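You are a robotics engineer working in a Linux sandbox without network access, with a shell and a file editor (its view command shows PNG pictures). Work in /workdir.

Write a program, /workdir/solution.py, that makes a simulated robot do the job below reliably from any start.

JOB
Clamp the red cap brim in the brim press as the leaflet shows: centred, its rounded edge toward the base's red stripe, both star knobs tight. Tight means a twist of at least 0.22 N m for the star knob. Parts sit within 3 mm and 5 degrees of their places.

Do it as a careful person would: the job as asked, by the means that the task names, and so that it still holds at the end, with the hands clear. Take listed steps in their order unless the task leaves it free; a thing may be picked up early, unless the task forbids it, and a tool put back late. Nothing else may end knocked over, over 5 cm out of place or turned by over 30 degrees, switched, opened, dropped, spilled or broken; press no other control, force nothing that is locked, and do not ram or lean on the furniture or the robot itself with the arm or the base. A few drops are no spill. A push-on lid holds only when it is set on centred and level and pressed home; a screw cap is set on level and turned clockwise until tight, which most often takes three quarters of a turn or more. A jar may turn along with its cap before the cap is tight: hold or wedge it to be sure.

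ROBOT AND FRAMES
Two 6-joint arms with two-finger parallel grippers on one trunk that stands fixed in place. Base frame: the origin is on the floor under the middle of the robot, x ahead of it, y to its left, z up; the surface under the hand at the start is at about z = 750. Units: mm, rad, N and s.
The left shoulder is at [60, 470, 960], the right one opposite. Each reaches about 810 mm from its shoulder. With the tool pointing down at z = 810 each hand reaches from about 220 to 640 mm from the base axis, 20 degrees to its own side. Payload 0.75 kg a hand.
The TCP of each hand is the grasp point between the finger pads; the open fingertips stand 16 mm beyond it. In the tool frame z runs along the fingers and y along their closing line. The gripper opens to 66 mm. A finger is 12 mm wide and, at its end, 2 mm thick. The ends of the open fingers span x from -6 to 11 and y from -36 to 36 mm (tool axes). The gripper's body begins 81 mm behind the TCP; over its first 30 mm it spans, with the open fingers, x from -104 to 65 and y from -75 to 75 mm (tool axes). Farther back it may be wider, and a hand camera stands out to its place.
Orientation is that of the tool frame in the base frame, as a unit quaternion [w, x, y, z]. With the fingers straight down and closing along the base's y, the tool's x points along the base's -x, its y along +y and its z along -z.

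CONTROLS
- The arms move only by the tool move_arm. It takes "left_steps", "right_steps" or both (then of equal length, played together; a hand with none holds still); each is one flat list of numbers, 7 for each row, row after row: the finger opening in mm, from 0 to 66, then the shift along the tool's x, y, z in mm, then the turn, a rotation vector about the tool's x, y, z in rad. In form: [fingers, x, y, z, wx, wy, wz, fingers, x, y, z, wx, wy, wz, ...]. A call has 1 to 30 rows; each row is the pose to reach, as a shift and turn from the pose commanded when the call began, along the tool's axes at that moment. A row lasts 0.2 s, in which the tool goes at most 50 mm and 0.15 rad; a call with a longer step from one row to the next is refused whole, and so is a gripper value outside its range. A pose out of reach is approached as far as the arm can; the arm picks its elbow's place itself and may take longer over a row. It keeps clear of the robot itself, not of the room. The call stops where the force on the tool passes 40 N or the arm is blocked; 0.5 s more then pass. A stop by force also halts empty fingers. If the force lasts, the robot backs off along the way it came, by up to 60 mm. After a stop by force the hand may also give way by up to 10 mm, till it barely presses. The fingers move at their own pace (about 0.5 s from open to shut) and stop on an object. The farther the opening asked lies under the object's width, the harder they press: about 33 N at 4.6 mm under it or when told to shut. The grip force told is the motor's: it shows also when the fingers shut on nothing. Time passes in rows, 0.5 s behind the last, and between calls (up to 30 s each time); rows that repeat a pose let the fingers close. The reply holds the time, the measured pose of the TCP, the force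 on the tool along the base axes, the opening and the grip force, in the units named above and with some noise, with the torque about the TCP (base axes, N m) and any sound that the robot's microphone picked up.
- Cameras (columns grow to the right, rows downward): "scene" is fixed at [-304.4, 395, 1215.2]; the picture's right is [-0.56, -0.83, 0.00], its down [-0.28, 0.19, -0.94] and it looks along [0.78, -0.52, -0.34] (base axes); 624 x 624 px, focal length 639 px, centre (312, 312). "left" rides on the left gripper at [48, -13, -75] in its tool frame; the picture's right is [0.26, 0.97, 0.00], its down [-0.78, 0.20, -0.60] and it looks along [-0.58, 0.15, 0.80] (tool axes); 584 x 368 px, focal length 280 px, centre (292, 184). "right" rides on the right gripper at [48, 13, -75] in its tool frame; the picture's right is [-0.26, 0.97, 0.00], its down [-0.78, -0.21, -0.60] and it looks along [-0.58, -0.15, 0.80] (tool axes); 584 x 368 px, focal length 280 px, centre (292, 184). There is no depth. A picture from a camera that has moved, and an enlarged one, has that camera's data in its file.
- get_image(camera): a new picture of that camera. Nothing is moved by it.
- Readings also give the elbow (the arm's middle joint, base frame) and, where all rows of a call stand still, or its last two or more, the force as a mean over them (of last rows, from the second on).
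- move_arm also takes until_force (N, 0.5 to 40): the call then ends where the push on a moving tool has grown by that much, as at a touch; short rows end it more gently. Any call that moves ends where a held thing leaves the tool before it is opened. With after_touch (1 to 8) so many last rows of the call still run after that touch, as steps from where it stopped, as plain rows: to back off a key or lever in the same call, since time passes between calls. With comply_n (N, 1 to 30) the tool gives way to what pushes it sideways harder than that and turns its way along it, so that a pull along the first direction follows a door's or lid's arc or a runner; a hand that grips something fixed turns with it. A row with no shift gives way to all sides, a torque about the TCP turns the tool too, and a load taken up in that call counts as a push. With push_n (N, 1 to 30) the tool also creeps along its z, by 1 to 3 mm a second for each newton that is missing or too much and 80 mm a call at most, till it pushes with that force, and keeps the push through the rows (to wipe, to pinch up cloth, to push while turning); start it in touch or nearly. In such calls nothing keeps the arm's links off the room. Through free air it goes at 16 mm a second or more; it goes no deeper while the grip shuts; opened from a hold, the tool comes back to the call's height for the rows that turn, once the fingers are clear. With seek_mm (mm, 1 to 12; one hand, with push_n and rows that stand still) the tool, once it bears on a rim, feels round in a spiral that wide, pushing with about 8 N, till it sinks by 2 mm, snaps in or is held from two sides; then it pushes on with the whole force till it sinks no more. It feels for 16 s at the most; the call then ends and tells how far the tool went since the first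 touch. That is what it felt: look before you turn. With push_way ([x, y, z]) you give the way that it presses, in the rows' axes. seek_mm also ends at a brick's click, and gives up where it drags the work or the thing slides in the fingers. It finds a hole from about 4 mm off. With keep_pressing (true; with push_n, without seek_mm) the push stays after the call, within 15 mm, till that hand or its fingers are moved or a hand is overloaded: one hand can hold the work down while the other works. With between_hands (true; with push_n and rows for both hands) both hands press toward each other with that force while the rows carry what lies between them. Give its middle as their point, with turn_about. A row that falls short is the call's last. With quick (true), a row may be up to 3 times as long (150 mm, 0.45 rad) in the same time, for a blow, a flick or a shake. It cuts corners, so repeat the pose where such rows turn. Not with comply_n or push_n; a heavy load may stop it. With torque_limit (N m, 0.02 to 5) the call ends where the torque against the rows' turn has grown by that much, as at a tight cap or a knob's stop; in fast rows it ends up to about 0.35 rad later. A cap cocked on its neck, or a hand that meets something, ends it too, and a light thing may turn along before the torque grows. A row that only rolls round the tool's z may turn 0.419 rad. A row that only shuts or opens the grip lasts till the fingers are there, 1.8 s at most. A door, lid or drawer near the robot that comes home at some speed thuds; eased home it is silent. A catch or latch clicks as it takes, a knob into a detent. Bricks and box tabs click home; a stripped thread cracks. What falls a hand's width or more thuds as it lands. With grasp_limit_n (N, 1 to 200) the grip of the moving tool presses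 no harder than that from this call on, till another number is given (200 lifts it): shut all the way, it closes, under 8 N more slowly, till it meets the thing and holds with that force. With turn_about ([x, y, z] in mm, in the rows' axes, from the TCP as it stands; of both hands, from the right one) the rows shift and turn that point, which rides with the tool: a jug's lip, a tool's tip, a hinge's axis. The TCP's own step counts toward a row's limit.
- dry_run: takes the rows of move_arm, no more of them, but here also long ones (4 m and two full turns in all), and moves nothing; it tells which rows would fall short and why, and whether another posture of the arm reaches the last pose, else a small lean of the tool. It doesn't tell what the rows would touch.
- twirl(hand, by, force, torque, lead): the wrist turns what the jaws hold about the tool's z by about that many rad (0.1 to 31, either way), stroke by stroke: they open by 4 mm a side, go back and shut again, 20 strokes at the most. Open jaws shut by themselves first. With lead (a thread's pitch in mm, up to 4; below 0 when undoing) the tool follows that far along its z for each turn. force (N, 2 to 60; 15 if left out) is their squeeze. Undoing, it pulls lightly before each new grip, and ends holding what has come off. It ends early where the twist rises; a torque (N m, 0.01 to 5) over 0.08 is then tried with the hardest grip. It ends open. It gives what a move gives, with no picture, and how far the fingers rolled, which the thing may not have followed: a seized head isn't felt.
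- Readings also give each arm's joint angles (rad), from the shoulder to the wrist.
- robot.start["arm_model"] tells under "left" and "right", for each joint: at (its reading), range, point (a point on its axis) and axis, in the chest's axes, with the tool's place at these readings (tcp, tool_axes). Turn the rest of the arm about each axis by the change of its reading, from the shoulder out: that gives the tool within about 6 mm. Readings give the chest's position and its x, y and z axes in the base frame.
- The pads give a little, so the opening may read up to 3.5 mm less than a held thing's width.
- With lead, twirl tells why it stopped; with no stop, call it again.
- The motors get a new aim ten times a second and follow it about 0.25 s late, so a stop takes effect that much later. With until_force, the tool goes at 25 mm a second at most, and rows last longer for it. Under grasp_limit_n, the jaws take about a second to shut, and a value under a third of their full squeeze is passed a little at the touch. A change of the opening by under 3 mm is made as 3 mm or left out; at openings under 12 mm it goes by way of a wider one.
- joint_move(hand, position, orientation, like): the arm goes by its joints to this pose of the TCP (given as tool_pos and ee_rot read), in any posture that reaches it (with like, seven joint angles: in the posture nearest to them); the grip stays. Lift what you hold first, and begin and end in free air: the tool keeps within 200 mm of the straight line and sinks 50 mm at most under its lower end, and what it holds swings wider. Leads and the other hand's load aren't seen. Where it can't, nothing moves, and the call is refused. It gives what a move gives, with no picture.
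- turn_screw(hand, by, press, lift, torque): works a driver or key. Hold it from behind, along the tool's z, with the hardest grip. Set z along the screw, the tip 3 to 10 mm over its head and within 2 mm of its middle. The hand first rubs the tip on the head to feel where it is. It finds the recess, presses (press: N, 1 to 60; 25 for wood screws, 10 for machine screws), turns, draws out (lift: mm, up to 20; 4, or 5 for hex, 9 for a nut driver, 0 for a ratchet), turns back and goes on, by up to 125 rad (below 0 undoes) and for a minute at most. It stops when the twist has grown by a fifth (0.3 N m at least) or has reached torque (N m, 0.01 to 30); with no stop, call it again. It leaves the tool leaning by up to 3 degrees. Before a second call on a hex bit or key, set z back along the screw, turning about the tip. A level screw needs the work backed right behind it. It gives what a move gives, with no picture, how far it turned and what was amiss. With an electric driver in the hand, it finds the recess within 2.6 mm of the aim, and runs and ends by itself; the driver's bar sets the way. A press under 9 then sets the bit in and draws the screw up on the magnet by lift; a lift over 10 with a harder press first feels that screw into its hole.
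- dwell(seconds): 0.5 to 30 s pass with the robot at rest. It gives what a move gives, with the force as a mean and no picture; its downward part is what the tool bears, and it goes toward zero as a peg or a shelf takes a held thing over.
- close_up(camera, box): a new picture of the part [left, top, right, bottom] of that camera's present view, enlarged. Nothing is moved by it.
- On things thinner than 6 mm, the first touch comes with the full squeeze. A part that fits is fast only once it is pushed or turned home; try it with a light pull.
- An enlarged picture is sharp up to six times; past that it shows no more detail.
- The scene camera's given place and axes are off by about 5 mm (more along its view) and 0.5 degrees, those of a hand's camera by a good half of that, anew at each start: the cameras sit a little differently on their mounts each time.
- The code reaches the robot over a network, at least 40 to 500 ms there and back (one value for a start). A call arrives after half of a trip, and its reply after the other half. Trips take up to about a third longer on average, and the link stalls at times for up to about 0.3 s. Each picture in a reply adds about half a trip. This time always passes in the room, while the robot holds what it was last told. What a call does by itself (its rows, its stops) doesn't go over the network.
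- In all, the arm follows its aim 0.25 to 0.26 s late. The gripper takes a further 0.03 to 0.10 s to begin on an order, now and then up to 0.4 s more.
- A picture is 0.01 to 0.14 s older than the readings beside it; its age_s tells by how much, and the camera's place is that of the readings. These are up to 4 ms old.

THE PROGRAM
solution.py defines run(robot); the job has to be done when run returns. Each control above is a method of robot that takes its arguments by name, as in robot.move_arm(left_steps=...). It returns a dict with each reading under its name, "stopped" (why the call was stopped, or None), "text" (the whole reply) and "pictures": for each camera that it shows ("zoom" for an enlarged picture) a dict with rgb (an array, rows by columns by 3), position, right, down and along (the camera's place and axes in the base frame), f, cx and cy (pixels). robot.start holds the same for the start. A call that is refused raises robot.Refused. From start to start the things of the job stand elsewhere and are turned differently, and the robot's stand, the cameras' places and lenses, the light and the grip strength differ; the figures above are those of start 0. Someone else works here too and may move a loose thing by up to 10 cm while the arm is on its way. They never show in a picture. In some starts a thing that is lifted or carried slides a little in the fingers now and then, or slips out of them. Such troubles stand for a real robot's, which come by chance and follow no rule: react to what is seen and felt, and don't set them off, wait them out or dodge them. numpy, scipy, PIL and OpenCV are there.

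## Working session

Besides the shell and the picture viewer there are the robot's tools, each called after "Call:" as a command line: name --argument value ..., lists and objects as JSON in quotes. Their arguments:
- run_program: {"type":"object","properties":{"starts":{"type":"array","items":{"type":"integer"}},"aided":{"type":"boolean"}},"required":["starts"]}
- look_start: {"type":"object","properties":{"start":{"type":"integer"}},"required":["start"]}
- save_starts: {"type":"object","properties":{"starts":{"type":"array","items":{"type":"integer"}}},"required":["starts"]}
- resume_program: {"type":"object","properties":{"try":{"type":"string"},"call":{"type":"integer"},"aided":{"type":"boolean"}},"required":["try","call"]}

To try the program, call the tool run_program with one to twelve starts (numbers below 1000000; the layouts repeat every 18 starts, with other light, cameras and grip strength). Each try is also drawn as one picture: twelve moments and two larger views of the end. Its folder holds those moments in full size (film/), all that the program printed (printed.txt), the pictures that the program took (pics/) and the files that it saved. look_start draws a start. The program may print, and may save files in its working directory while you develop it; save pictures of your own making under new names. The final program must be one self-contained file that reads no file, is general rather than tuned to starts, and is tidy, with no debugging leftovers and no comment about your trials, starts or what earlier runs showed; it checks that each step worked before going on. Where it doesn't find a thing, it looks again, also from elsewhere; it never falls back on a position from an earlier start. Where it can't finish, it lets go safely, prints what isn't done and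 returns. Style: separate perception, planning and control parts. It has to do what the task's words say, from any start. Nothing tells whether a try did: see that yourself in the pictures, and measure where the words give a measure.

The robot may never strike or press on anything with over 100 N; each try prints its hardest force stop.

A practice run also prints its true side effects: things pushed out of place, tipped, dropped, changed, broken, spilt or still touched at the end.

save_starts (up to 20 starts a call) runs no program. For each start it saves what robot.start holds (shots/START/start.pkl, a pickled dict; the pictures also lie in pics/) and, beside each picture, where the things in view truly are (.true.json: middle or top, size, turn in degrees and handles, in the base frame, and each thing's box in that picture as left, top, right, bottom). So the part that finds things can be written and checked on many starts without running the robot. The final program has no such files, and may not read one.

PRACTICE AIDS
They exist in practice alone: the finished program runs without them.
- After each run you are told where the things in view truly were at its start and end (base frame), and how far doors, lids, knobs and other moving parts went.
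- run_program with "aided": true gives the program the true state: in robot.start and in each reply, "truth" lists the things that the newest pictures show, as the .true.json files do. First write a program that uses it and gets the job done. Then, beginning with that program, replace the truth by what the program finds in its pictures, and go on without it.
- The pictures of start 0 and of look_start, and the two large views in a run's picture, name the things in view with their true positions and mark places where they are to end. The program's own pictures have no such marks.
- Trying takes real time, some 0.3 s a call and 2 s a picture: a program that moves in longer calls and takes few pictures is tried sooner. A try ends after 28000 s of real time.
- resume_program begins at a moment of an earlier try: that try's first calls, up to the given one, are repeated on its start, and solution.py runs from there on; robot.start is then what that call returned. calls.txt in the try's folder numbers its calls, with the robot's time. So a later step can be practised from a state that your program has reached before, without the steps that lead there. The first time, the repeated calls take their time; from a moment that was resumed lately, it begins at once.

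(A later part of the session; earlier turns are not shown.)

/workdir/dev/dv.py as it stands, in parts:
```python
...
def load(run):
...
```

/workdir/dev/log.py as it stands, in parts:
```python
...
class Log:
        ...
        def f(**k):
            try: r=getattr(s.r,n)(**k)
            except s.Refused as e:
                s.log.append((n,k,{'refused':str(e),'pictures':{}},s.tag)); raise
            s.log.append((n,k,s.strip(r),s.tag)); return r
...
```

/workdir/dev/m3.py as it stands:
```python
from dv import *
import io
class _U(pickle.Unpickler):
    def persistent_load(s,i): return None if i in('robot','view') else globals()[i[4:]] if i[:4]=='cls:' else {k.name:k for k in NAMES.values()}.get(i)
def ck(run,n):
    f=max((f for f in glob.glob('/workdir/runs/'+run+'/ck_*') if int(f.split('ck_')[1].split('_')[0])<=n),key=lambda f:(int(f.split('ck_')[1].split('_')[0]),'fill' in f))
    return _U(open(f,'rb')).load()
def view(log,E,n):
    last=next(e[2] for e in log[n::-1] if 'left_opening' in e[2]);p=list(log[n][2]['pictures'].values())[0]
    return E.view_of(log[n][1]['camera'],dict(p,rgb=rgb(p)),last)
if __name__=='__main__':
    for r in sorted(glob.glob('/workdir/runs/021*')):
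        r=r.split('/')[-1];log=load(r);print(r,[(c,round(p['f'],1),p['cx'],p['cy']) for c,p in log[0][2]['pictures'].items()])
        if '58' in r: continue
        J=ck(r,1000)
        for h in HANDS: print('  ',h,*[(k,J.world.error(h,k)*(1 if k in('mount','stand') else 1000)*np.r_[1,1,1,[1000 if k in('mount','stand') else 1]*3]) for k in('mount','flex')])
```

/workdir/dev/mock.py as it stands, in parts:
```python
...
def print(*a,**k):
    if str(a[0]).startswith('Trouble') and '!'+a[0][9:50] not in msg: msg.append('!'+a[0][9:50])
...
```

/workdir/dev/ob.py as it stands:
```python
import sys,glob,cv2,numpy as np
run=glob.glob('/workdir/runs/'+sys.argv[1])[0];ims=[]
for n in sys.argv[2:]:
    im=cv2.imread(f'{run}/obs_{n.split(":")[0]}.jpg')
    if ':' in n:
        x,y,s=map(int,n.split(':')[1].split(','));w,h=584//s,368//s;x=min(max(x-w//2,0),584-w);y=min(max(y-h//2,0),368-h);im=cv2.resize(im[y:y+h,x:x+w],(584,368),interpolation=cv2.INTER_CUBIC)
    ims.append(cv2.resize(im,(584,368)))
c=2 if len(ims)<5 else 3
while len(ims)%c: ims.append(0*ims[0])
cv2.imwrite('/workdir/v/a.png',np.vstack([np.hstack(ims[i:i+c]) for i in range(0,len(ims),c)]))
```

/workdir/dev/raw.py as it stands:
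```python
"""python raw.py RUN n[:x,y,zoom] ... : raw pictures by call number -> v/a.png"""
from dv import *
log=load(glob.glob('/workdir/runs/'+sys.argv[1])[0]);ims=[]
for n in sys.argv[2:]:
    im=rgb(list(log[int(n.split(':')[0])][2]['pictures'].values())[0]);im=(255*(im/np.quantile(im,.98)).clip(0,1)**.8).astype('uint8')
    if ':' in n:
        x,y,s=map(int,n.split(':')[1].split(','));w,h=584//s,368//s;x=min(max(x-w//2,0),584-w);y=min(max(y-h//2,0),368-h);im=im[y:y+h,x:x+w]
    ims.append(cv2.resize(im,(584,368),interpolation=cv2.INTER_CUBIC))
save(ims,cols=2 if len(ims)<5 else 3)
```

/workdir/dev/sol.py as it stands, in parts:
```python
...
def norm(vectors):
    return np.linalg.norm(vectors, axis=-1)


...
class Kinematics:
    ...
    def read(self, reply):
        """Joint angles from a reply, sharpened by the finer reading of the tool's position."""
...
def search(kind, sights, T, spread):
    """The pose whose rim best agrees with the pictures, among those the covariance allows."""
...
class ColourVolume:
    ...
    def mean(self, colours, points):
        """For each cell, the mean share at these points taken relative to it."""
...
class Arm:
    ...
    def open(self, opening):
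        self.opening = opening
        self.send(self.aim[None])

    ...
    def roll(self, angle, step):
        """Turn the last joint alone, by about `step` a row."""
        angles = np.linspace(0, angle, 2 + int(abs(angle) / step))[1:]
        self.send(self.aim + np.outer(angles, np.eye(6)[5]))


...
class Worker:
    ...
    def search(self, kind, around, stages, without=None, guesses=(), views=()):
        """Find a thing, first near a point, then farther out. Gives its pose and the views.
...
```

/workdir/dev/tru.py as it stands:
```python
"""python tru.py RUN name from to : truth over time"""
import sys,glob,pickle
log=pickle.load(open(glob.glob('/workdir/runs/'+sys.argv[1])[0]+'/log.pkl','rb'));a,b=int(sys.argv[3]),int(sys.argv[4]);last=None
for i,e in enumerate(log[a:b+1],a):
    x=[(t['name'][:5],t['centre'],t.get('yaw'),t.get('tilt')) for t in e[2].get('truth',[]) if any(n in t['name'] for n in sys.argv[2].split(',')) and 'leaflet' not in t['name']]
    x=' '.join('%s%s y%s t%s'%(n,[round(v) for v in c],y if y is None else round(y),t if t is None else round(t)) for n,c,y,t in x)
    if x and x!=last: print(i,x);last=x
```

View /workdir/v/a.png

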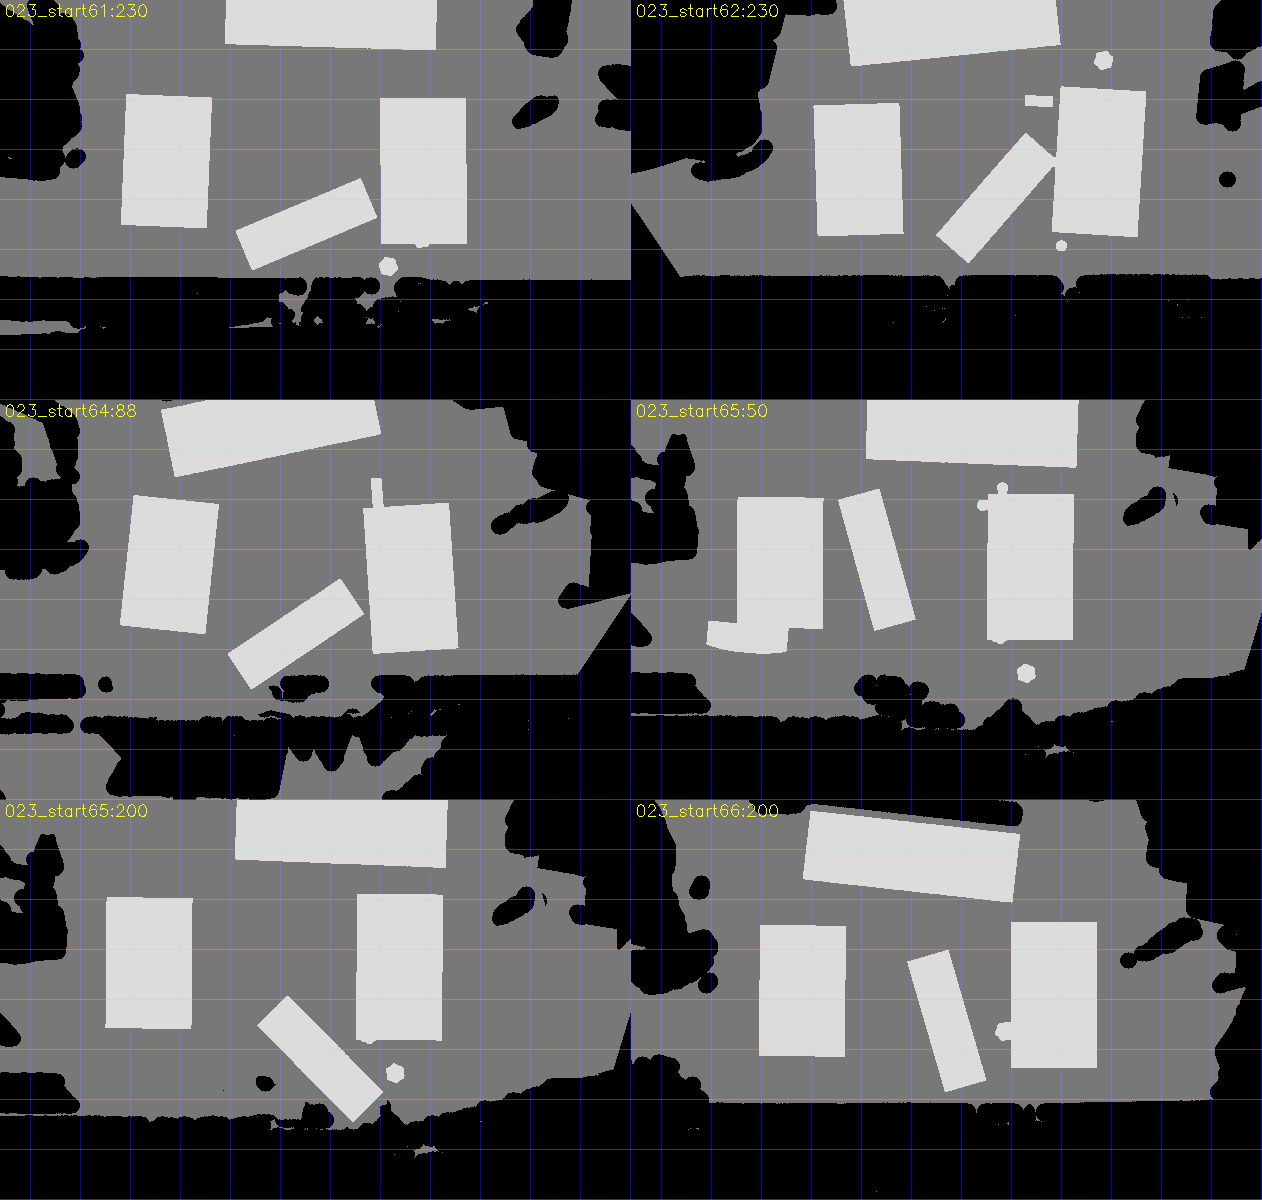

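```bash
cd /workdir && awk -F'[][ ]' '$2>=266 && $2<=298' runs/023_start62/trace.txt | cut -c1-170 | head -50; python dev/tru.py 023_start62 upper,base 275 300 | cut -c1-150
```

```text
[266 571s] see right 264 pres88 leaf76 B23 B79 lowe80 brim84 slee85 slee95
[266 571s] see right 266 pres90 B52 B99 lowe79 brim95 slee100 star93 wash80
[266 571s] PRINT    miss brim [-0.3 -1.5 -0.2] [ 0.9 -0.7  0.1]
[266 571s] FILL upper mould
[266 571s] PRINT    miss upper mould [-226.1  153.7  -29.3] [ 0.3 -0.1 37.3]
[266 571s] TAKE right upper mould 
[267 577s]   at right [ 474.3 -335.4  895.3] miss [-0.3  0.8  1.1] tilt 0 F [7.0, 3.5, -1.1] op 59.8
[268 577s] see right 268 B100 uppe100 star88 wash100
[269 580s]   at right [ 474.7 -336.3  844.6] miss [-0.1 -0.1  0.5] tilt 0 F [1.4, 1.4, 1.6] op 59.8
[270 580s] see right 270 B100 uppe98 star88 wash76
[271 583s]   at right [ 475.1 -336.5  803.7] miss [ 0.1 -0.3  0.1] tilt 0 F [0.9, 0.7, 1.1] op 59.8
[273 586s]   at right [ 474.9 -337.6  852.9] miss [-0.5 -0.1 -0.1] tilt 1 F [-0.1, 0.7, -5.4] op 39.4
[274 586s] see right 274 B100 uppe100 wash87
[274 586s] SET_DOWN upper mould upper mould
[275 593s]   at right [401.5 -69.8 884.3] miss [-0.4  1.6  1.4] tilt 0 F [1.5, 0.7, 0.8] op 39.4
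[276 593s] see right 276 B90 uppe97 brim100
[277 596s]   at right [402.1 -69.  857.5] miss [1.5 0.5 8.4] tilt 1 F [2.6, 1.2, 11.9] op 39.4
[278 596s] see right 278 B71 uppe97 brim100
[279 598s]   at right [401.4 -69.3 882.5] miss [-0.6 -0.4 -0.4] tilt 1 F [0.9, 0.1, -5.5] op 39.4
[280 600s]   at right [400.2 -70.3 884. ] miss [-0.6 -0.4  1.1] tilt 1 F [-0.7, 1.5, 0.9] op 39.4
[281 600s] see right 281 B80 uppe97 brim100
[282 602s]   at right [401.1 -69.7 862. ] miss [0.5 0.  1.1] tilt 0 F [1.1, 0.7, 1.2] op 39.4
[284 613s] see right 284 B87 uppe98 brim100
[285 615s]   at right [401.7 -65.5 844.9] miss [ 2.3  3.7 10.7] tilt 6 F [4.9, 6.9, 4.8] op 39.6
[285 615s] LET_GO upper mould upper mould
[287 618s]   at right [403.4 -64.  903.1] miss [ 0.6  2.2 13.4] tilt 7 F [0.5, -0.6, -4.0] op 56.4
[288 618s] see right 288 pres38 pres36 B99 uppe29 uppe58 uppe59 brim45 brim44
[290 622s]   at right [ 380.  -112.6  920.7] miss [-0.  -0.4  0.7] tilt 28 F [4.7, 6.8, -1.0] op 66.0
[292 629s]   at right [379.8   7.3 918.7] miss [-0.2 -0.6 -1.2] tilt 14 F [-6.2, -7.5, -1.0] op 66.0
[293 629s] see right 291 pres82 leaf100 B53 B100 uppe24 uppe59 uppe59 lowe77 brim70 star22
[293 629s] see right 293 pres72 B58 B100 uppe55 uppe54 uppe54 lowe64 brim89 star98 wash68 wash72
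[293 629s] PRINT    miss upper mould [0.4 1.8 2.6] [ 1.9 -1.7  0.4]
[293 629s] CHECK_BRIM
[293 629s] PRINT    miss brim [-0.4 -1.2  0.3] [ 0.6 -0.8  0.1]
[294 633s]   at right [449.5 -52.7 919.5] miss [-0.1 -0.6 -0.3] tilt 29 F [7.8, 6.2, -1.1] op 66.0
[296 639s]   at right [ 379.6 -112.9  920. ] miss [-0.4 -1.   0. ] tilt 17 F [6.3, 6.1, -0.5] op 66.0
[297 639s] see right 295 pres95 B50 B96 uppe65 lowe85 brim81 star88 wash73
[297 639s] see right 297 pres81 leaf82 B26 B60 uppe18 uppe47 lowe80 brim91 slee91 slee85
[297 639s] PRINT    miss brim [ 0.3 -0.7 -0.2] [ 1.6 -0.4  0.4]
[297 639s] FILL washer
[297 639s] PRINT    miss washer [-248.6   70.3  -62.4] [-0.2 -1.4 -3.9]
[297 639s] PRINT Trouble: no hand can bring the washer to its place.
[298 644s]   at right [ 379.  -112.   939.2] miss [-0.8  0.1 -0.9] tilt 17 F [0.9, -1.1, -3.6] op 66.0
275 press[402, -71, 796] y139 t0 upper[405, -72, 862] y139 t0 baseb[644, 455, 824] yNone tNone baseb[622, 464, 799] yNone tNone
276 press[402, -71, 796] y139 t0 upper[406, -71, 861] y139 t0 baseb[644, 455, 824] yNone tNone baseb[622, 464, 799] yNone tNone
277 press[402, -71, 796] y139 t0 upper[405, -71, 835] y139 t1 baseb[644, 455, 824] yNone tNone baseb[622, 464, 799] yNone tNone
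279 press[402, -71, 796] y139 t0 upper[405, -72, 860] y139 t1 baseb[644, 455, 824] yNone tNone baseb[622, 464, 799] yNone tNone
280 press[402, -71, 796] y139 t0 upper[404, -72, 862] y139 t1 baseb[644, 455, 824] yNone tNone baseb[622, 464, 799] yNone tNone
281 press[402, -71, 796] y139 t0 upper[404, -72, 861] y139 t1 baseb[644, 455, 824] yNone tNone baseb[622, 464, 799] yNone tNone
282 press[402, -71, 796] y139 t0 upper[405, -72, 839] y139 t0 baseb[644, 455, 824] yNone tNone baseb[622, 464, 799] yNone tNone
283 press[402, -71, 796] y139 t0 upper[405, -67, 824] y137 t6 baseb[644, 455, 824] yNone tNone baseb[622, 464, 799] yNone tNone
285 press[402, -71, 796] y139 t0 upper[405, -67, 823] y137 t6 baseb[644, 455, 824] yNone tNone baseb[622, 464, 799] yNone tNone
286 press[402, -71, 796] y139 t0 upper[404, -68, 823] y137 t7 baseb[644, 455, 824] yNone tNone baseb[622, 464, 799] yNone tNone
299 press[402, -71, 796] y139 t0 upper[404, -68, 823] y137 t7 baseb[644, 455, 824] yNone tNone
```

```bash
cd /workdir && awk -F'[][ ]' '$2>=100 && $2<=142' runs/023_start62/trace.txt | cut -c1-170 | head -70; python dev/tru.py 023_start62 lower,base 100 142 | cut -c1-150
```

```text
[102 267s]   at right [ 484.3 -148.3  869.5] miss [-0.   0.5 -0.8] tilt 5 F [-0.1, -0.8, -3.6] op 36.2
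[102 267s] REFIND press base 
[103 269s]   at right [ 379.6 -112.3  919.2] miss [-0.4  0.1 -0.8] tilt 29 F [-7.8, -11.1, -2.2] op 66.0
[105 273s]   at right [450.4 -52.4 920.3] miss [0.4 0.  0.3] tilt 29 F [6.9, 9.5, -0.5] op 66.0
[107 279s]   at right [310.5 -52.4 921.5] miss [ 0.5 -0.   1.5] tilt 14 F [0.2, 0.8, -3.1] op 66.0
[108 279s] see right 104 leaf100 B40 slee92 slee65 star21 wash25
[108 279s] see right 106 B93 brim92 wash23
[108 279s] see right 108 B51 B96 slee98 slee56
[108 279s] cand press base 83@[402, -71, 796] 17@[461, -29, 798] 12@[375, 48, 796]
[108 279s] see right 104 pres81 leaf100 B42 slee94 slee64 star21 wash20
[108 279s] see right 106 pres91 B80 B94 brim94 wash11
[108 279s] see right 108 pres77 B49 B96 slee97 slee56
[108 279s] FILL lower mould
[108 279s] PRINT    miss lower mould [ 237.2 -175.4   -6.2] [ 0.3  0.  -3.2]
[108 279s] TAKE left lower mould 
[109 292s]   at right [ 299.2 -437.8 1111. ] miss [-0.7  2.2  1.1] tilt 0 F [4.0, 1.4, 2.5] op 66.0
[110 295s]   at left [338.8 217.7 881.8] miss [-0.2  0.4 -0. ] tilt 0 F [0.1, -0.4, 1.7] op 66.0
[111 295s] see left 111 pres94 leaf100 B63 B84 lowe95 brim96 slee97
[112 298s]   at left [339.4 217.1 831.9] miss [ 0.4  0.1 -0.5] tilt 0 F [0.8, -1.1, 2.7] op 66.0
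[113 298s] see left 113 pres95 leaf100 B92 lowe97 brim92
[114 301s]   at left [338.3 216.8 791.4] miss [-0.6 -0.1 -0.4] tilt 0 F [0.8, 0.9, 3.3] op 66.0
[116 304s]   at left [337.9 216.2 839.6] miss [-0.5  0.  -1.2] tilt 1 F [-0.4, -1.0, -6.8] op 45.6
[117 304s] see left 117 leaf100 B96 lowe94 brim100
[117 304s] SET_DOWN lower mould lower mould
[118 309s]   at left [457.7  81.3 809.1] miss [ 0.8 -0.4  1.7] tilt 0 F [0.9, -0.2, 0.3] op 45.6
[119 309s] see left 119 leaf100 B93 lowe90
[120 312s]   at left [455.9  81.7 783.2] miss [0.4 0.1 1.6] tilt 1 F [0.3, -0.7, 3.4] op 45.6
[120 312s] LET_GO lower mould lower mould
[122 315s]   at left [455.3  82.4 827. ] miss [-0.6  0.7 -1.1] tilt 0 F [1.9, -0.5, -4.4] op 62.4
[123 315s] see left 123 leaf99 B75 lowe97 brim94
[123 315s] PRINT    miss lower mould [  60.1 -150.6  -14.7] [ 0.5 -0.9 41.1]
[123 315s] PRINT    miss lower mould [  60.1 -150.6  -14.7] [ 0.5 -0.9 41.1]
[123 315s] TAKE left lower mould 
[124 318s]   at left [422.4  81.4 866.6] miss [-0.6 -0.2 -0.7] tilt 21 F [6.3, -8.1, -2.1] op 66.0
[125 318s] see left 125 leaf81 B83 lowe100 brim98
[126 321s]   at left [440.7  82.4 821.1] miss [-0.7  0.3 -0.3] tilt 21 F [-5.7, 6.7, 2.3] op 66.0
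[127 321s] see left 127 leaf90 B84 lowe99 brim100
[128 324s]   at left [455.5  82.  783.7] miss [-0.7  0.  -0.1] tilt 21 F [-6.2, 5.8, 2.5] op 66.0
[130 327s]   at left [455.5  82.5 831.4] miss [-0.7  0.7 -2.3] tilt 21 F [0.2, -1.0, -6.4] op 45.6
[131 327s] see left 131 leaf76 B75 lowe93 brim94
[131 327s] SET_DOWN lower mould lower mould
[132 331s]   at left [401.3 -70.6 828.3] miss [0.2 0.7 0.7] tilt 23 F [0.1, -0.1, 0.4] op 45.6
[133 331s] see left 133 pres93 leaf62 B63 uppe77 lowe99 star22 star100
[134 334s]   at left [401.8 -71.7 800.9] miss [ 1.3 -1.   4.5] tilt 24 F [-0.8, 3.7, 3.4] op 45.6
[135 334s] see left 135 pres88 leaf73 B64 uppe96 lowe99 slee89 star93
[136 337s]   at left [401.8 -71.6 825.5] miss [ 0.1 -0.1 -1.3] tilt 24 F [2.5, -5.6, -6.2] op 45.6
[137 339s]   at left [401.9 -69.8 828.2] miss [1.8 0.7 1.4] tilt 24 F [0.1, -1.3, 0.8] op 45.6
[138 339s] see left 138 pres93 leaf68 B62 uppe72 lowe98 star16 star100
[139 342s]   at left [401.  -71.7 802.3] miss [ 0.9 -1.2  6.1] tilt 24 F [-0.2, 1.1, 3.9] op 45.6
[140 342s] see left 140 pres90 leaf70 B66 uppe96 lowe99 slee95 star60 star97
[141 344s]   at left [400.1 -71.1 824.4] miss [-0.7  0.5 -2.2] tilt 24 F [1.7, -1.8, -5.9] op 45.6
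[142 347s]   at left [400.7 -69.8 827.9] miss [0.7 0.3 1.3] tilt 24 F [-0.3, -1.8, 0.7] op 45.6
100 press[402, -71, 796] y139 t0 lower[340, 217, 783] y-44 t0 baseb[644, 455, 824] yNone tNone
103 press[402, -71, 796] y139 t0 lower[340, 217, 783] y-44 t0 baseb[644, 455, 824] yNone tNone baseb[622, 464, 799] yNone tNone
107 press[402, -71, 796] y139 t0 lower[340, 217, 783] y-44 t0 baseb[644, 455, 824] yNone tNone baseb[622, 464, 799] yNone tNone baseb[619, 464, 796] y
110 press[402, -71, 796] y139 t0 lower[340, 217, 783] y-44 t0 baseb[622, 464, 799] yNone tNone baseb[619, 464, 796] yNone tNone baseb[644, 455, 824] y
112 press[402, -71, 796] y139 t0 lower[340, 217, 783] y-44 t0 baseb[619, 464, 796] yNone tNone baseb[622, 464, 799] yNone tNone baseb[644, 455, 824] y
115 press[402, -71, 796] y139 t0 lower[339, 216, 783] y-44 t0 baseb[619, 464, 796] yNone tNone baseb[622, 464, 799] yNone tNone baseb[644, 455, 824] y
116 press[402, -71, 796] y139 t0 lower[338, 216, 832] y-44 t0 baseb[619, 464, 796] yNone tNone baseb[622, 464, 799] yNone tNone baseb[644, 455, 824] y
118 press[402, -71, 796] y139 t0 lower[458, 82, 801] y0 t0 baseb[622, 464, 799] yNone tNone baseb[619, 464, 796] yNone tNone baseb[644, 455, 824] yNon
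120 press[402, -71, 796] y139 t0 lower[456, 82, 776] y0 t1 baseb[619, 464, 796] yNone tNone baseb[622, 464, 799] yNone tNone baseb[644, 455, 824] yNon
121 press[402, -71, 796] y139 t0 lower[455, 82, 775] y0 t0 baseb[619, 464, 796] yNone tNone baseb[622, 464, 799] yNone tNone baseb[644, 455, 824] yNon
122 press[402, -71, 796] y139 t0 lower[455, 82, 775] y0 t0 baseb[622, 464, 799] yNone tNone baseb[619, 464, 796] yNone tNone baseb[644, 455, 824] yNon
124 press[402, -71, 796] y139 t0 lower[455, 82, 775] y0 t0 baseb[622, 464, 799] yNone tNone baseb[644, 455, 824] yNone tNone
126 press[402, -71, 796] y139 t0 lower[455, 82, 775] y0 t0 baseb[622, 464, 799] yNone tNone baseb[619, 464, 796] yNone tNone baseb[644, 455, 824] yNon
128 press[402, -71, 796] y139 t0 lower[455, 82, 775] y0 t0 baseb[619, 464, 796] yNone tNone baseb[622, 464, 799] yNone tNone baseb[644, 455, 824] yNon
129 press[402, -71, 796] y139 t0 lower[456, 82, 775] y0 t0 baseb[619, 464, 796] yNone tNone baseb[622, 464, 799] yNone tNone baseb[644, 455, 824] yNon
130 press[402, -71, 796] y139 t0 lower[455, 83, 823] y0 t0 baseb[622, 464, 799] yNone tNone baseb[619, 464, 796] yNone tNone baseb[644, 455, 824] yNon
132 press[402, -71, 796] y139 t0 lower[401, -69, 819] y-41 t2
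133 press[402, -71, 796] y139 t0 lower[401, -70, 819] y-41 t2
134 press[402, -71, 796] y139 t0 lower[401, -71, 792] y-42 t2
136 press[402, -71, 796] y139 t0 lower[401, -71, 816] y-42 t2
137 press[402, -71, 796] y139 t0 lower[401, -69, 819] y-41 t1
139 press[402, -71, 796] y139 t0 lower[400, -71, 793] y-41 t2
141 press[402, -71, 796] y139 t0 lower[399, -70, 815] y-42 t1
142 press[402, -71, 796] y139 t0 lower[400, -69, 819] y-41 t1
```

```bash
cd /workdir/dev && python - <<'E'
from m3 import *
log=load('023_start61')
for i in range(273,281):
    e=log[i];r=e[2]
    print(i,e[0],len(e[1].get('right_steps',[]))//7,r.get('clock'),r.get('right_tool_pos'),r.get('right_opening'),r.get('stopped'),[ (t['centre'],t.get('tilt')) for t in r.get('truth',[]) if t['name']=='washer'], r['text'][-120:] if i in(276,277) else '')
E
python tru.py 023_start61 washer 244 277 | cut -c1-150; sed -n 275,281p ../runs/023_start61/calls.txt
```

```text
273 move_arm 3 598.4 [570.1, -143.1, 779.3] 22.6 None [([400.0, -57.0, 833.0], 0), ([569.0, -150.0, 760.0], 0)] 
274 move_arm 6 600.2 [568.6, -142.3, 825.8] 21.8 None [([400.0, -57.0, 833.0], 0), ([568.0, -150.0, 805.0], 0)] 
275 get_image 0 None None None None [([400.0, -57.0, 833.0], 0), ([567.0, -150.0, 805.0], 0)] 
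276 move_arm 20 607.2 [358.1, -40.6, 897.5] 0.0 stopped in row 14 (right hand): the held thing left the tool; the commanded pose is now the measured one [([400.0, -57.0, 833.0], 0), ([409.0, -63.0, 839.0], 35)] 0.0, 0.0, 1.0]]
stopped in row 14 (right hand): the held thing left the tool; the commanded pose is now the measured one
277 move_arm 3 608.4 [358.8, -39.9, 899.8] 0.0 None [([400.0, -57.0, 833.0], 0), ([409.0, -63.0, 839.0], 35)] z of: [4.538, -1.396]
chest position: [0.0, -0.0, 960.1]
chest axes: [[1.0, 0.0, 0.0], [0.0, 1.0, 0.0], [0.0, 0.0, 1.0]]
278 move_arm 1 609.5 [359.8, -39.7, 902.6] 42.4 None [([400.0, -57.0, 833.0], 0), ([409.0, -63.0, 839.0], 35)] 
279 move_arm 5 611.1 [360.0, -37.7, 954.4] 42.4 None [([400.0, -57.0, 833.0], 0), ([409.0, -63.0, 839.0], 35)] 
280 joint_move 0 612.1 [360.1, -37.7, 954.5] 42.4 None [([400.0, -57.0, 833.0], 0), ([409.0, -63.0, 839.0], 35)] 
244 washe[400, -57, 833] y-55 t0 washe[443, -184, 817] y-90 t1
246 washe[400, -57, 833] y-55 t0 washe[311, 146, 868] y-24 t1
248 washe[400, -57, 833] y-55 t0 washe[312, 148, 844] y-23 t1
250 washe[400, -57, 833] y-55 t0 washe[309, 141, 864] y-23 t0
251 washe[400, -57, 833] y-55 t0 washe[304, 127, 923] y-23 t1
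252 washe[400, -57, 833] y-55 t0 washe[570, -155, 786] y-61 t2
254 washe[400, -57, 833] y-55 t0 washe[568, -155, 763] y-61 t3
255 washe[400, -57, 833] y-55 t0 washe[567, -151, 759] y-60 t0
273 washe[400, -57, 833] y-55 t0 washe[569, -150, 760] y-60 t0
274 washe[400, -57, 833] y-55 t0 washe[568, -150, 805] y-47 t0
275 washe[400, -57, 833] y-55 t0 washe[567, -150, 805] y-47 t0
276 washe[400, -57, 833] y-55 t0 washe[409, -63, 839] y36 t35
275 600.4 s get_image
276 607.2 s move_arm
277 608.4 s move_arm
278 609.5 s move_arm
279 611.1 s move_arm
280 612.1 s joint_move
281 614.5 s move_arm
```

```bash
cd /workdir && grep -n "cand\|FILL\|TAKE" runs/023_start63/trace.txt | cut -c1-170 | tail -20; cat src/35_world.py
```

```text
19:[40 87s] cand press base 69@[438, 17, 796] 50@[434, 35, 798]
20:[40 87s] cand brim 88@[403, 270, 788]
21:[40 87s] cand lower mould 88@[240, 216, 784] 15@[288, 170, 786]
22:[40 87s] cand upper mould 90@[426, -299, 777] 43@[449, -299, 789]
23:[40 87s] cand star knob 85@[396, -180, 773] 32@[216, -231, 767] 21@[592, -461, 769]
24:[40 87s] cand sleeve 95@[221, -168, 786] 87@[517, -175, 777] 31@[325, -173, 786]
25:[40 87s] cand washer 92@[327, -171, 770] 88@[325, -226, 770] 12@[590, -27, 757]
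33:[47 130s] cand star knob 30@[215, -231, 769] 17@[594, -462, 767] 9@[151, -473, 763]
38:[51 142s] cand star knob 27@[216, -230, 770] 14@[591, -462, 770] 13@[151, -474, 769]
45:[57 158s] cand star knob 30@[216, -230, 771] 19@[595, -464, 766] 15@[151, -473, 769]
50:[61 168s] cand star knob 29@[215, -231, 770] 13@[594, -465, 767] 12@[150, -474, 768]
64:[74 192s] cand star knob 32@[216, -231, 770] 21@[152, -513, 761] 14@[590, -496, 767]
70:[79 207s] cand star knob 31@[216, -231, 770] 16@[151, -516, 759] 13@[153, 450, 762]

# ======================================================================================
# Perception: one estimate of where the things, the hands and the cameras truly are
# ======================================================================================

@dataclass(eq=False)
class Thing:
    """A thing, with its pose in its parent: the room (None), a hand or another thing."""
    kind: Kind
    parent: object
    local: np.ndarray
    slot: slice = None
    prior: tuple = None


def spread_of(kind, T, across, up, tilt, yaw):
    """The covariance of twist for these deviations, in the parent's axes about the middle."""
    about = adjoint(inv(T) @ shift(*carry(T, kind.mesh.middle)[0]))
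    return about @ np.diag(np.square([across, across, up, tilt, tilt, yaw])) @ about.T


class World:
    """An iterated Kalman filter over the things' poses and the errors of arms and cameras.

    An arm's errors are the pose of its stand, joint offsets, flex under its own weight,
    the camera's mount, and a slack that is renewed as the arm moves.
    """

    ARM_ERRORS = {"stand": [4, 4, 4, 0.012, 0.012, 0.001], "joints": [0.035] * 6,
                  "flex": [1e-6, 0.015, 0.015, 0.006, 0.006, 1e-6], "slack": [0.001] * 6,
                  "mount": [2.7, 2.7, 4.5, 0.006, 0.006, 0.006]}
    SCENE_ERROR = [5, 5, 9, 0.009, 0.009, 0.009]
    SIGHTING_ERROR = np.diag(np.square([0.1] * 3 + [0.0005] * 3))

    def __init__(self, start):
        self.arms = {hand: Kinematics(start, hand) for hand in HANDS}
        errors = {(hand, name): size for hand in HANDS for name, size in self.ARM_ERRORS.items()}
        errors["scene", "mount"] = self.SCENE_ERROR
        self.slots = {key: slice(6 * i, 6 * i + 6) for i, key in enumerate(errors)}
        self.sizes = np.concatenate(list(errors.values()))
        self.cov = np.diag(self.sizes ** 2)
        self.errors = np.zeros(len(self.cov))
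        self.mounts = {name: camera_pose(picture) for name, picture in start["pictures"].items()}
        for hand in HANDS:
            self.mounts[hand] = inv(self.arms[hand].start_tool) @ self.mounts[hand]
        self.last_joints = {hand: self.arms[hand].read(start) for hand in HANDS}
        self.things = []

    def all(self, kind):
        return [thing for thing in self.things if thing.kind is kind]

    # ---- poses

    def error(self, *key):
        return self.errors[self.slots[key]]

    def stand(self, hand):
        at = shift(*self.arms[hand].shoulder)
        return at @ nudge(self.error(hand, "stand")) @ inv(at)

    def bend(self, hand, q):
        """How far the true joint angles lie from those read."""
        return (self.error(hand, "joints") + self.error(hand, "slack")
                + self.error(hand, "flex") * self.arms[hand].loads(q))

    def tool(self, hand, q):
        """The true tool poses for these joint readings."""
        return self.stand(hand) @ self.arms[hand].tool(q + self.bend(hand, q))

    def joints_for(self, hand, T):
        """The joint readings for these true tool poses; NaN beyond the reach."""
        q = self.arms[hand].solve(inv(self.stand(hand)) @ T)
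        return q - self.bend(hand, q - self.error(hand, "joints"))

    def mount(self, camera):
        return self.mounts[camera] @ nudge(self.error(camera, "mount"))

    def pose(self, what, joints=None):
        """The pose in the room of a thing or a hand."""
        if what is None:
            return np.eye(4)
        if isinstance(what, Thing):
            return self.pose(what.parent, joints) @ what.local
        return self.tool(what, (joints or self.last_joints)[what])

    def camera(self, view):
        return self.pose(view.camera if view.camera in HANDS else None, view.joints) @ self.mount(view.camera)

    def motion(self, what, joints):
        """How each entry of the state moves a thing or a hand, as twists in the room."""
        if isinstance(what, Thing):
            out = self.motion(what.parent, joints)
            if what.slot:
                out[:, what.slot] = adjoint(self.pose(what, joints))
            return out
        out = np.zeros((6, len(self.cov)))
        if what in HANDS:
            arm, q = self.arms[what], joints[what]
            screws = adjoint(self.stand(what)) @ arm.screws(q + self.bend(what, q))
            out[:, self.slots[what, "stand"]] = adjoint(shift(*arm.shoulder))
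            out[:, self.slots[what, "joints"]] = out[:, self.slots[what, "slack"]] = screws
            out[:, self.slots[what, "flex"]] = screws * arm.loads(q)
        return out

    def relative(self, view, thing):
        """A thing's pose in a camera, and how the state moves it there (in the thing's axes)."""
        T, camera = self.pose(thing, view.joints), self.camera(view)
        motion = self.motion(thing, view.joints) - self.motion(view.camera, view.joints)
        motion[:, self.slots[view.camera, "mount"]] -= adjoint(camera)
        return inv(camera) @ T, adjoint(inv(T)) @ motion

    # ---- changes

    def add(self, kind, local, spread, parent=None):
        thing = Thing(kind, parent, local, slice(len(self.cov), len(self.cov) + 6))
        self.cov = np.pad(self.cov, (0, 6))
        self.things.append(thing)
        self.put(thing, parent, local, spread)
        return thing

    def put(self, thing, parent, local, spread):
        """Forget what was known of a thing's pose and take this instead."""
        thing.parent, thing.local, thing.prior = parent, local, (local, spread)
        self.cov[thing.slot] = self.cov[:, thing.slot] = 0
        self.cov[thing.slot, thing.slot] = spread

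    def redefine(self, thing, twin):
        """Take other axes for a thing that looks the same in them."""
        thing.local = thing.local @ twin
        self.cov[thing.slot] = adjoint(inv(twin)) @ self.cov[thing.slot]
        self.cov[:, thing.slot] = self.cov[:, thing.slot] @ adjoint(inv(twin)).T

    def loosen(self, thing, spread):
        self.cov[thing.slot, thing.slot] += spread

    def follow(self, joints):
        """Take new joint readings; the farther an arm went, the less of its slack remains."""
        for hand in HANDS:
            kept = np.exp(-norm(joints[hand] - self.last_joints[hand]) / 0.4)
            slot = self.slots[hand, "slack"]
            self.errors[slot] *= kept
            self.cov[slot] *= kept
            self.cov[:, slot] *= kept
            self.cov[slot, slot] += (1 - kept ** 2) * np.diag(np.square(self.ARM_ERRORS["slack"]))
        self.last_joints = dict(joints)

    def correct(self, step):
        self.errors += step[:len(self.errors)]
        for thing in self.things:
            thing.local = thing.local @ nudge(step[thing.slot])

    def absorb(self, view, thing, found):
        """Update the state with a fit whose pose is in the camera's axes."""
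        total = np.zeros(len(self.cov))
        for _ in range(3):
            T, slope = self.relative(view, thing)
            lever = self.cov @ slope.T
            gain = np.linalg.inv(np.eye(6) + found.information @ (slope @ lever + self.SIGHTING_ERROR))
            step = lever @ gain @ (found.pull - found.information @ (offset(found.pose, T) - slope @ total))
            self.correct(step - total)
            total = step
        self.cov -= lever @ gain @ found.information @ lever.T
        self.cov = (self.cov + self.cov.T) / 2

    def slack_in(self, slope):
        """The covariance of a sighting's twist that no lasting error of the arms explains."""
        columns = [slope[:, self.slots[hand, "slack"]] * self.ARM_ERRORS["slack"] for hand in HANDS]
        return sum(part @ part.T for part in columns) + self.SIGHTING_ERROR

    def adjust(self, sightings, tolerances):
        """Solve afresh from the priors and many (view, thing, fit); odd ones lose their weight."""
        count = len(self.errors)
        for tolerance in tolerances:
            information, pull = np.zeros_like(self.cov), np.zeros(len(self.cov))
            information[:count, :count], pull[:count] = np.diag(self.sizes ** -2), -self.errors / self.sizes ** 2
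            for thing in self.things:
                stiffness = information[thing.slot, thing.slot] = np.linalg.inv(thing.prior[1])
                pull[thing.slot] = -stiffness @ offset(thing.prior[0], thing.local)
            for view, thing, found in sightings:
                T, slope = self.relative(view, thing)
                gain = np.linalg.inv(np.eye(6) + found.information @ self.slack_in(slope) * tolerance ** 2)
                for hand in HANDS:
                    slope[:, self.slots[hand, "slack"]] = 0
                miss = offset(found.pose, T)
                gain *= found.match ** 2 / (1 + miss @ gain @ found.information @ miss / 12)
                information += slope.T @ gain @ found.information @ slope
                pull += slope.T @ gain @ (found.pull - found.information @ miss)
            self.cov = np.linalg.inv(information)
            self.correct(self.cov @ pull)


def camera_pose(picture):
    axes = [picture["right"], picture["down"], picture["along"]]
    return pose(square_up(np.transpose(axes)), picture["position"])
```

```bash
cd /workdir/dev && python tru.py 023_start63 knob 0 3 | cut -c1-200; sed -n 26,52p ../runs/023_start63/trace.txt | cut -c1-150; python raw.py 023_start63 49 51 59 61
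```

```text
0 star [402, -177, 771] y-171 t2 star [217, -223, 771] y132 t0
[41 120s]   at left [ 301.6  439.7 1110.1] miss [ 1.6 -0.3  0.1] tilt 0 F [4.8, -1.6, 3.2] op 65.9
[42 122s]   at right [ 240.4 -413.5  920.9] miss [0.4 0.  0.9] tilt 29 F [1.2, -1.5, 2.4] op 65.9
[44 127s]   at right [ 310.6 -472.5  920.6] miss [0.6 1.1 0.6] tilt 29 F [3.9, 0.4, -0.7] op 65.9
[46 130s]   at right [ 518.7 -472.6  919.4] miss [-1.3  0.9 -0.6] tilt 14 F [-4.8, 0.6, 0.4] op 65.9
[47 130s] see right 43 B84
[47 130s] see right 45 B96 uppe100
[47 130s] see right 47 B96 uppe93 star100 wash59
[47 130s] cand star knob 30@[215, -231, 769] 17@[594, -462, 767] 9@[151, -473, 763]
[48 136s]   at right [ 240.3 -234.9  921.4] miss [-0.2 -1.3  1.5] tilt 0 F [4.3, 3.6, -1.3] op 65.9
[50 142s]   at right [ 309.1 -293.1  919.1] miss [-0.9  0.6 -0.9] tilt 17 F [-5.5, -3.6, -0.6] op 65.9
[51 142s] see right 49 pres91 leaf100 B90 B87 uppe89 brim95 slee100 star91 wash88 wash93
[51 142s] see right 51 B84 uppe100
[51 142s] cand star knob 27@[216, -230, 770] 14@[591, -462, 770] 13@[151, -474, 769]
[52 148s]   at right [237.8  67.8 919.7] miss [-2.4  0.4 -0.1] tilt 14 F [-5.2, -13.2, 0.1] op 65.9
[54 152s]   at right [239.1 -52.  920.9] miss [-0.9  0.6  0.9] tilt 29 F [6.2, 10.0, 0.0] op 65.9
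[56 158s]   at right [ 240.9 -171.9  920.3] miss [0.9 0.6 0.3] tilt 0 F [3.6, 5.8, 0.2] op 65.9
[57 158s] see right 53 pres96 B100 B100 lowe100 star93 wash77
[57 158s] see right 55 pres94 B87 uppe95 slee100 wash58
[57 158s] see right 57 B82 uppe95 slee100
[57 158s] cand star knob 30@[216, -230, 771] 19@[595, -464, 766] 15@[151, -473, 769]
[58 165s]   at right [ 519.  -473.4  918.6] miss [-0.7 -0.7 -1. ] tilt 17 F [-7.8, 1.3, -0.4] op 65.9
[60 168s]   at right [ 519.7 -352.3  920. ] miss [-0.3  0.1 -0. ] tilt 0 F [-5.5, -2.3, -1.1] op 65.9
[61 168s] see right 59 pres75 leaf64 B96 B66 uppe98 brim70 slee100
[61 168s] see right 61 leaf78 B83 uppe98 slee95 star100
[61 168s] cand star knob 29@[215, -231, 770] 13@[594, -465, 767] 12@[150, -474, 768]
[62 172s]   at right [ 519.5 -412.  1010. ] miss [-0.6  0.5 -0.3] tilt 0 F [1.0, 0.9, -3.6] op 65.9
[64 174s]   at right [ 450.5 -472.3 1010.6] miss [0.5 0.2 0.4] tilt 0 F [8.1, 0.5, 1.1] op 65.9
```

View /workdir/v/a.png

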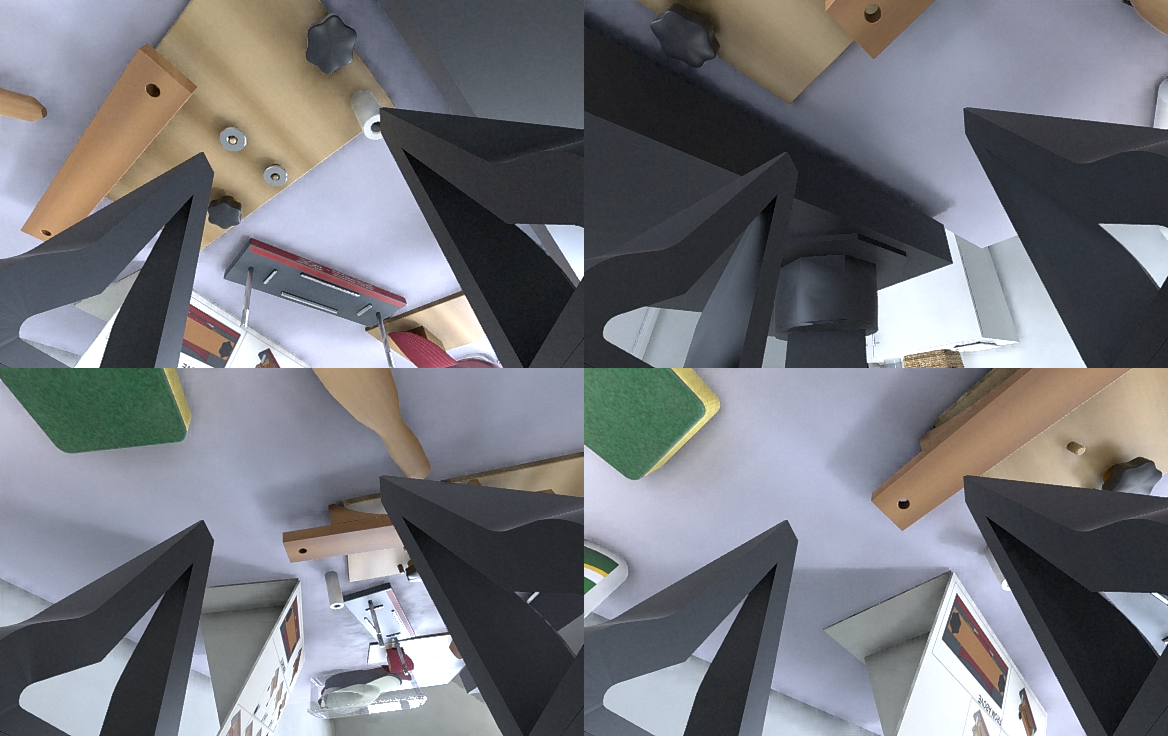

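```bash
cd /workdir/dev && cat > bias.py <<'E'
"""aiming bias at each descent: truth offset minus believed miss, in base axes"""
import sys,glob,re,pickle,numpy as np
np.set_printoptions(precision=1,suppress=True)
N={'lower':('lower mould',0),'upper':('upper mould',0),'sleeve':('stop sleeve',112),'washer':('washer',112),'star':('star knob',112)}
out={}
for run in sorted(r for p in sys.argv[1:] for r in glob.glob('/workdir/runs/%s*'%p)):
    try: log=pickle.load(open(run+'/log.pkl','rb'));T=open(run+'/trace.txt').read().splitlines()
    except Exception: continue
    cur=None;prev=''
    for l in T:
        m=re.match(r'\[(\d+) (\d+)s\] +(.*)',l)
        if not m: continue
        n,_,x=m.groups();w=x.split();n=int(n)
        if w[0]=='SET_DOWN': cur=w[1];first=True
        elif w[0] in('LET_GO','TAKE','PRINT'): cur=None
        elif w[0]=='at' and cur in N and prev=='see' and n<len(log):
            v=[np.array(s.split(),float) for s in re.findall(r'\[([^\]]*)\]',x)[:2]]
            tr=log[n][2].get('truth',[]);b=[t for t in tr if t['name']=='press base'];t=[t for t in tr if t['name']==N[cur][0]]
            if b and t and first:
                b=b[0];a=np.radians(b['yaw']);R=np.array([[np.cos(a),np.sin(a)],[-np.sin(a),np.cos(a)]]);t=min(t,key=lambda t:np.linalg.norm(np.subtract(t['centre'],v[0])))
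                d=R@np.subtract(t['centre'],b['centre'])[:2];d[0]-=np.sign(d[0])*N[cur][1]
                if np.abs(d).max()<12: out.setdefault(cur,[]).append((run[-2:]+w[1][0],d,d-R@v[1][:2],v[1][2],(t['yaw']-b['yaw']+90)%180-90,int(re.search(r'tilt (\d+)',x).group(1))))
            first=False
        prev=w[0]
for k,v in out.items():
    B=np.array([e[2] for e in v]);print(k,len(v),'rms bias',np.sqrt((B**2).mean(0)),'rms true',np.sqrt((np.array([e[1] for e in v])**2).mean(0)),'caught',sum(e[3]>3 for e in v))
    print('  ',*['%s:%.0f,%.0f%s%s'%(e[0],*e[2],'/%d'%e[4] if k in('lower','upper') else '','!' if e[3]>3 else '') for e in v])
E
python bias.py 018 021 023
```

```text
lower 12 rms bias [1.7 0.9] rms true [1.2 0.8] caught 8
   55l:2,1/0! 56l:1,2/0 57l:2,-0/0 59l:1,-0/1! 60l:-3,0/0! 61l:1,-1/0 62l:2,1/-1! 62l:3,0/0! 62l:-0,1/0! 64l:-0,-0/0! 65l:-1,-2/0! 66l:0,-0/0
sleeve 25 rms bias [0.6 1.3] rms true [0.7 1.4] caught 5
   55r:0,-0 55r:1,-0 56r:-0,0 56r:0,1! 56l:0,1 57r:-0,-0 57l:-1,1! 57l:0,-0 59r:-0,1 59l:-1,-1 59r:1,-1 59r:-0,-1 59r:-1,-1 60r:-0,1 60r:-0,-2! 60r:-1,-0! 60r:0,-0 61r:-1,0 61r:0,0 62r:-1,1 62r:-1,1 65r:-0,-1 65r:-0,-0 66r:1,0 66r:1,5!
upper 26 rms bias [2.9 1.1] rms true [2.8 2.4] caught 22
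   55r:2,-2/0! 56r:-2,-0/0 57r:3,-1/0! 59r:2,1/0! 59r:2,-1/1! 59r:3,-1/0! 59r:4,0/0! 59r:3,-1/0! 59r:2,0/1! 59r:3,0/0! 59r:2,-1/0! 59r:3,-0/0! 60r:1,-0/0 61r:-0,0/0! 62r:-1,-1/0! 65r:-1,0/0 65r:-3,0/0! 65l:0,-2/0! 65l:-0,-1/0! 65l:0,-2/0! 65l:-0,-2/0! 65r:-0,-2/2! 65l:-7,-2/0! 65l:-7,-1/0! 65l:-0,-1/0! 66r:1,-0/0
washer 12 rms bias [1.2 1.3] rms true [1.  0.7] caught 5
   55r:1,1! 55r:1,1 56r:1,-1 56r:1,0 57r:0,-1 57l:1,-3 60r:-1,1! 60l:-1,1! 61r:1,-1! 61r:3,-3! 66r:1,1 66r:1,1
star 9 rms bias [1.2 1.4] rms true [1.2 1.5] caught 9
   55r:0,-2! 55r:1,1! 56l:-1,-0! 56l:-3,-3! 56r:0,-1! 57r:-1,-0! 57l:1,-0! 66r:-0,1! 66l:0,0!
```

```bash
cd /workdir/dev && cat > bias2.py <<'E'
"""bias at hover in the tool's axes (truth offset at the aim picture vs. the move that followed)"""
import sys,glob,re,pickle,numpy as np
from scipy.spatial.transform import Rotation as Ro
np.set_printoptions(precision=1,suppress=True)
N={'lower':('lower mould',0),'upper':('upper mould',0),'sleeve':('stop sleeve',112),'washer':('washer',112),'star':('star knob',112)}
out={}
for run in sorted(r for p in sys.argv[1:] for r in glob.glob('/workdir/runs/%s*'%p)):
    try: log=pickle.load(open(run+'/log.pkl','rb'));T=open(run+'/trace.txt').read().splitlines()
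    except Exception: continue
    cur=None;prev=''
    for l in T:
        m=re.match(r'\[(\d+) (\d+)s\] +(.*)',l)
        if not m: continue
        n,_,x=m.groups();w=x.split();n=int(n)
        if w[0]=='SET_DOWN': cur=w[1]
        elif w[0] in('LET_GO','TAKE','PRINT'): cur=None
        elif w[0]=='at' and cur in N and prev=='see' and n<len(log):
            v=[np.array(s.split(),float) for s in re.findall(r'\[([^\]]*)\]',x)[:2]]
            tr=log[n][2].get('truth',[]);b=[t for t in tr if t['name']=='press base'];t=[t for t in tr if t['name']==N[cur][0]]
            if b and t:
                b=b[0];a=np.radians(b['yaw']);ax=np.array([np.cos(a),np.sin(a)]);t=min(t,key=lambda t:np.linalg.norm(np.subtract(t['centre'],v[0])))
                d=np.subtract(t['centre'],b['centre'])[:2].astype(float);d-=ax*np.sign(d@ax)*N[cur][1]
                R=Ro.from_quat(np.roll(log[n][2][w[1]+'_ee_rot'],-1)).as_matrix()
                if np.abs(d).max()<9: out.setdefault(cur,{}).setdefault(run[-2:]+w[1][0],[]).append(((d-v[1][:2])@R[:2,:2]))
        prev=w[0]
for k,v in out.items():
    B=np.array([np.mean(e,0) for e in v.values()]);print(k,'mean',B.mean(0),'sd',B.std(0));print('  ',*['%s:%.1f,%.1f(%d)'%(r,*np.mean(e,0),len(e)) for r,e in v.items()])
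E
python bias2.py 018 021 023; python ob.py 023_start62 276 281 293 293:292,150,2
```

```text
lower mean [ 0.3 -0.2] sd [1.2 0.9]
   55l:1.2,-0.0(3) 56l:0.9,-2.0(1) 57l:1.6,0.0(1) 59l:0.6,0.2(1) 60l:-1.7,-0.7(5) 61l:-1.3,-0.8(1) 62l:2.0,-0.7(23) 64l:-0.1,0.0(1) 65l:-0.5,1.6(1) 66l:0.3,0.4(1)
sleeve mean [-0.1 -0.2] sd [0.9 1. ]
   55r:-0.9,0.1(4) 56r:-1.5,-0.1(10) 56l:0.5,-0.8(2) 57r:-0.1,0.3(2) 57l:0.2,0.9(12) 59r:-0.6,0.2(8) 59l:0.1,1.2(2) 60r:-1.2,-1.0(16) 61r:-0.0,-0.2(4) 62r:-0.1,-0.6(4) 65r:0.7,0.2(4) 66r:1.8,-2.8(7)
upper mean [1.3 0.3] sd [1.6 1.1]
   55r:2.2,1.0(4) 56r:1.9,-0.3(2) 57r:2.2,1.3(4) 59r:3.1,1.5(60) 60r:1.3,0.1(2) 61r:-0.3,-1.6(3) 62r:1.8,-1.1(4) 65r:2.4,0.2(8) 65l:-2.8,1.9(32) 66r:1.1,-0.2(2)
washer mean [0.8 0.1] sd [1.2 0.7]
   55r:0.8,1.4(4) 56r:-0.6,-0.6(2) 57r:0.1,0.8(1) 57l:2.9,0.5(1) 60r:0.9,-0.8(1) 60l:-1.0,-0.2(2) 61r:2.0,-0.1(5) 66r:1.1,0.2(2)
star mean [-0.  -0.2] sd [0.4 0.5]
   55r:-0.1,0.1(2) 56l:0.0,0.9(19) 56r:-0.0,-0.7(1) 57r:-0.8,-0.1(1) 57l:0.6,-0.4(1) 66r:0.3,-0.7(1) 66l:-0.3,-0.5(1)
```

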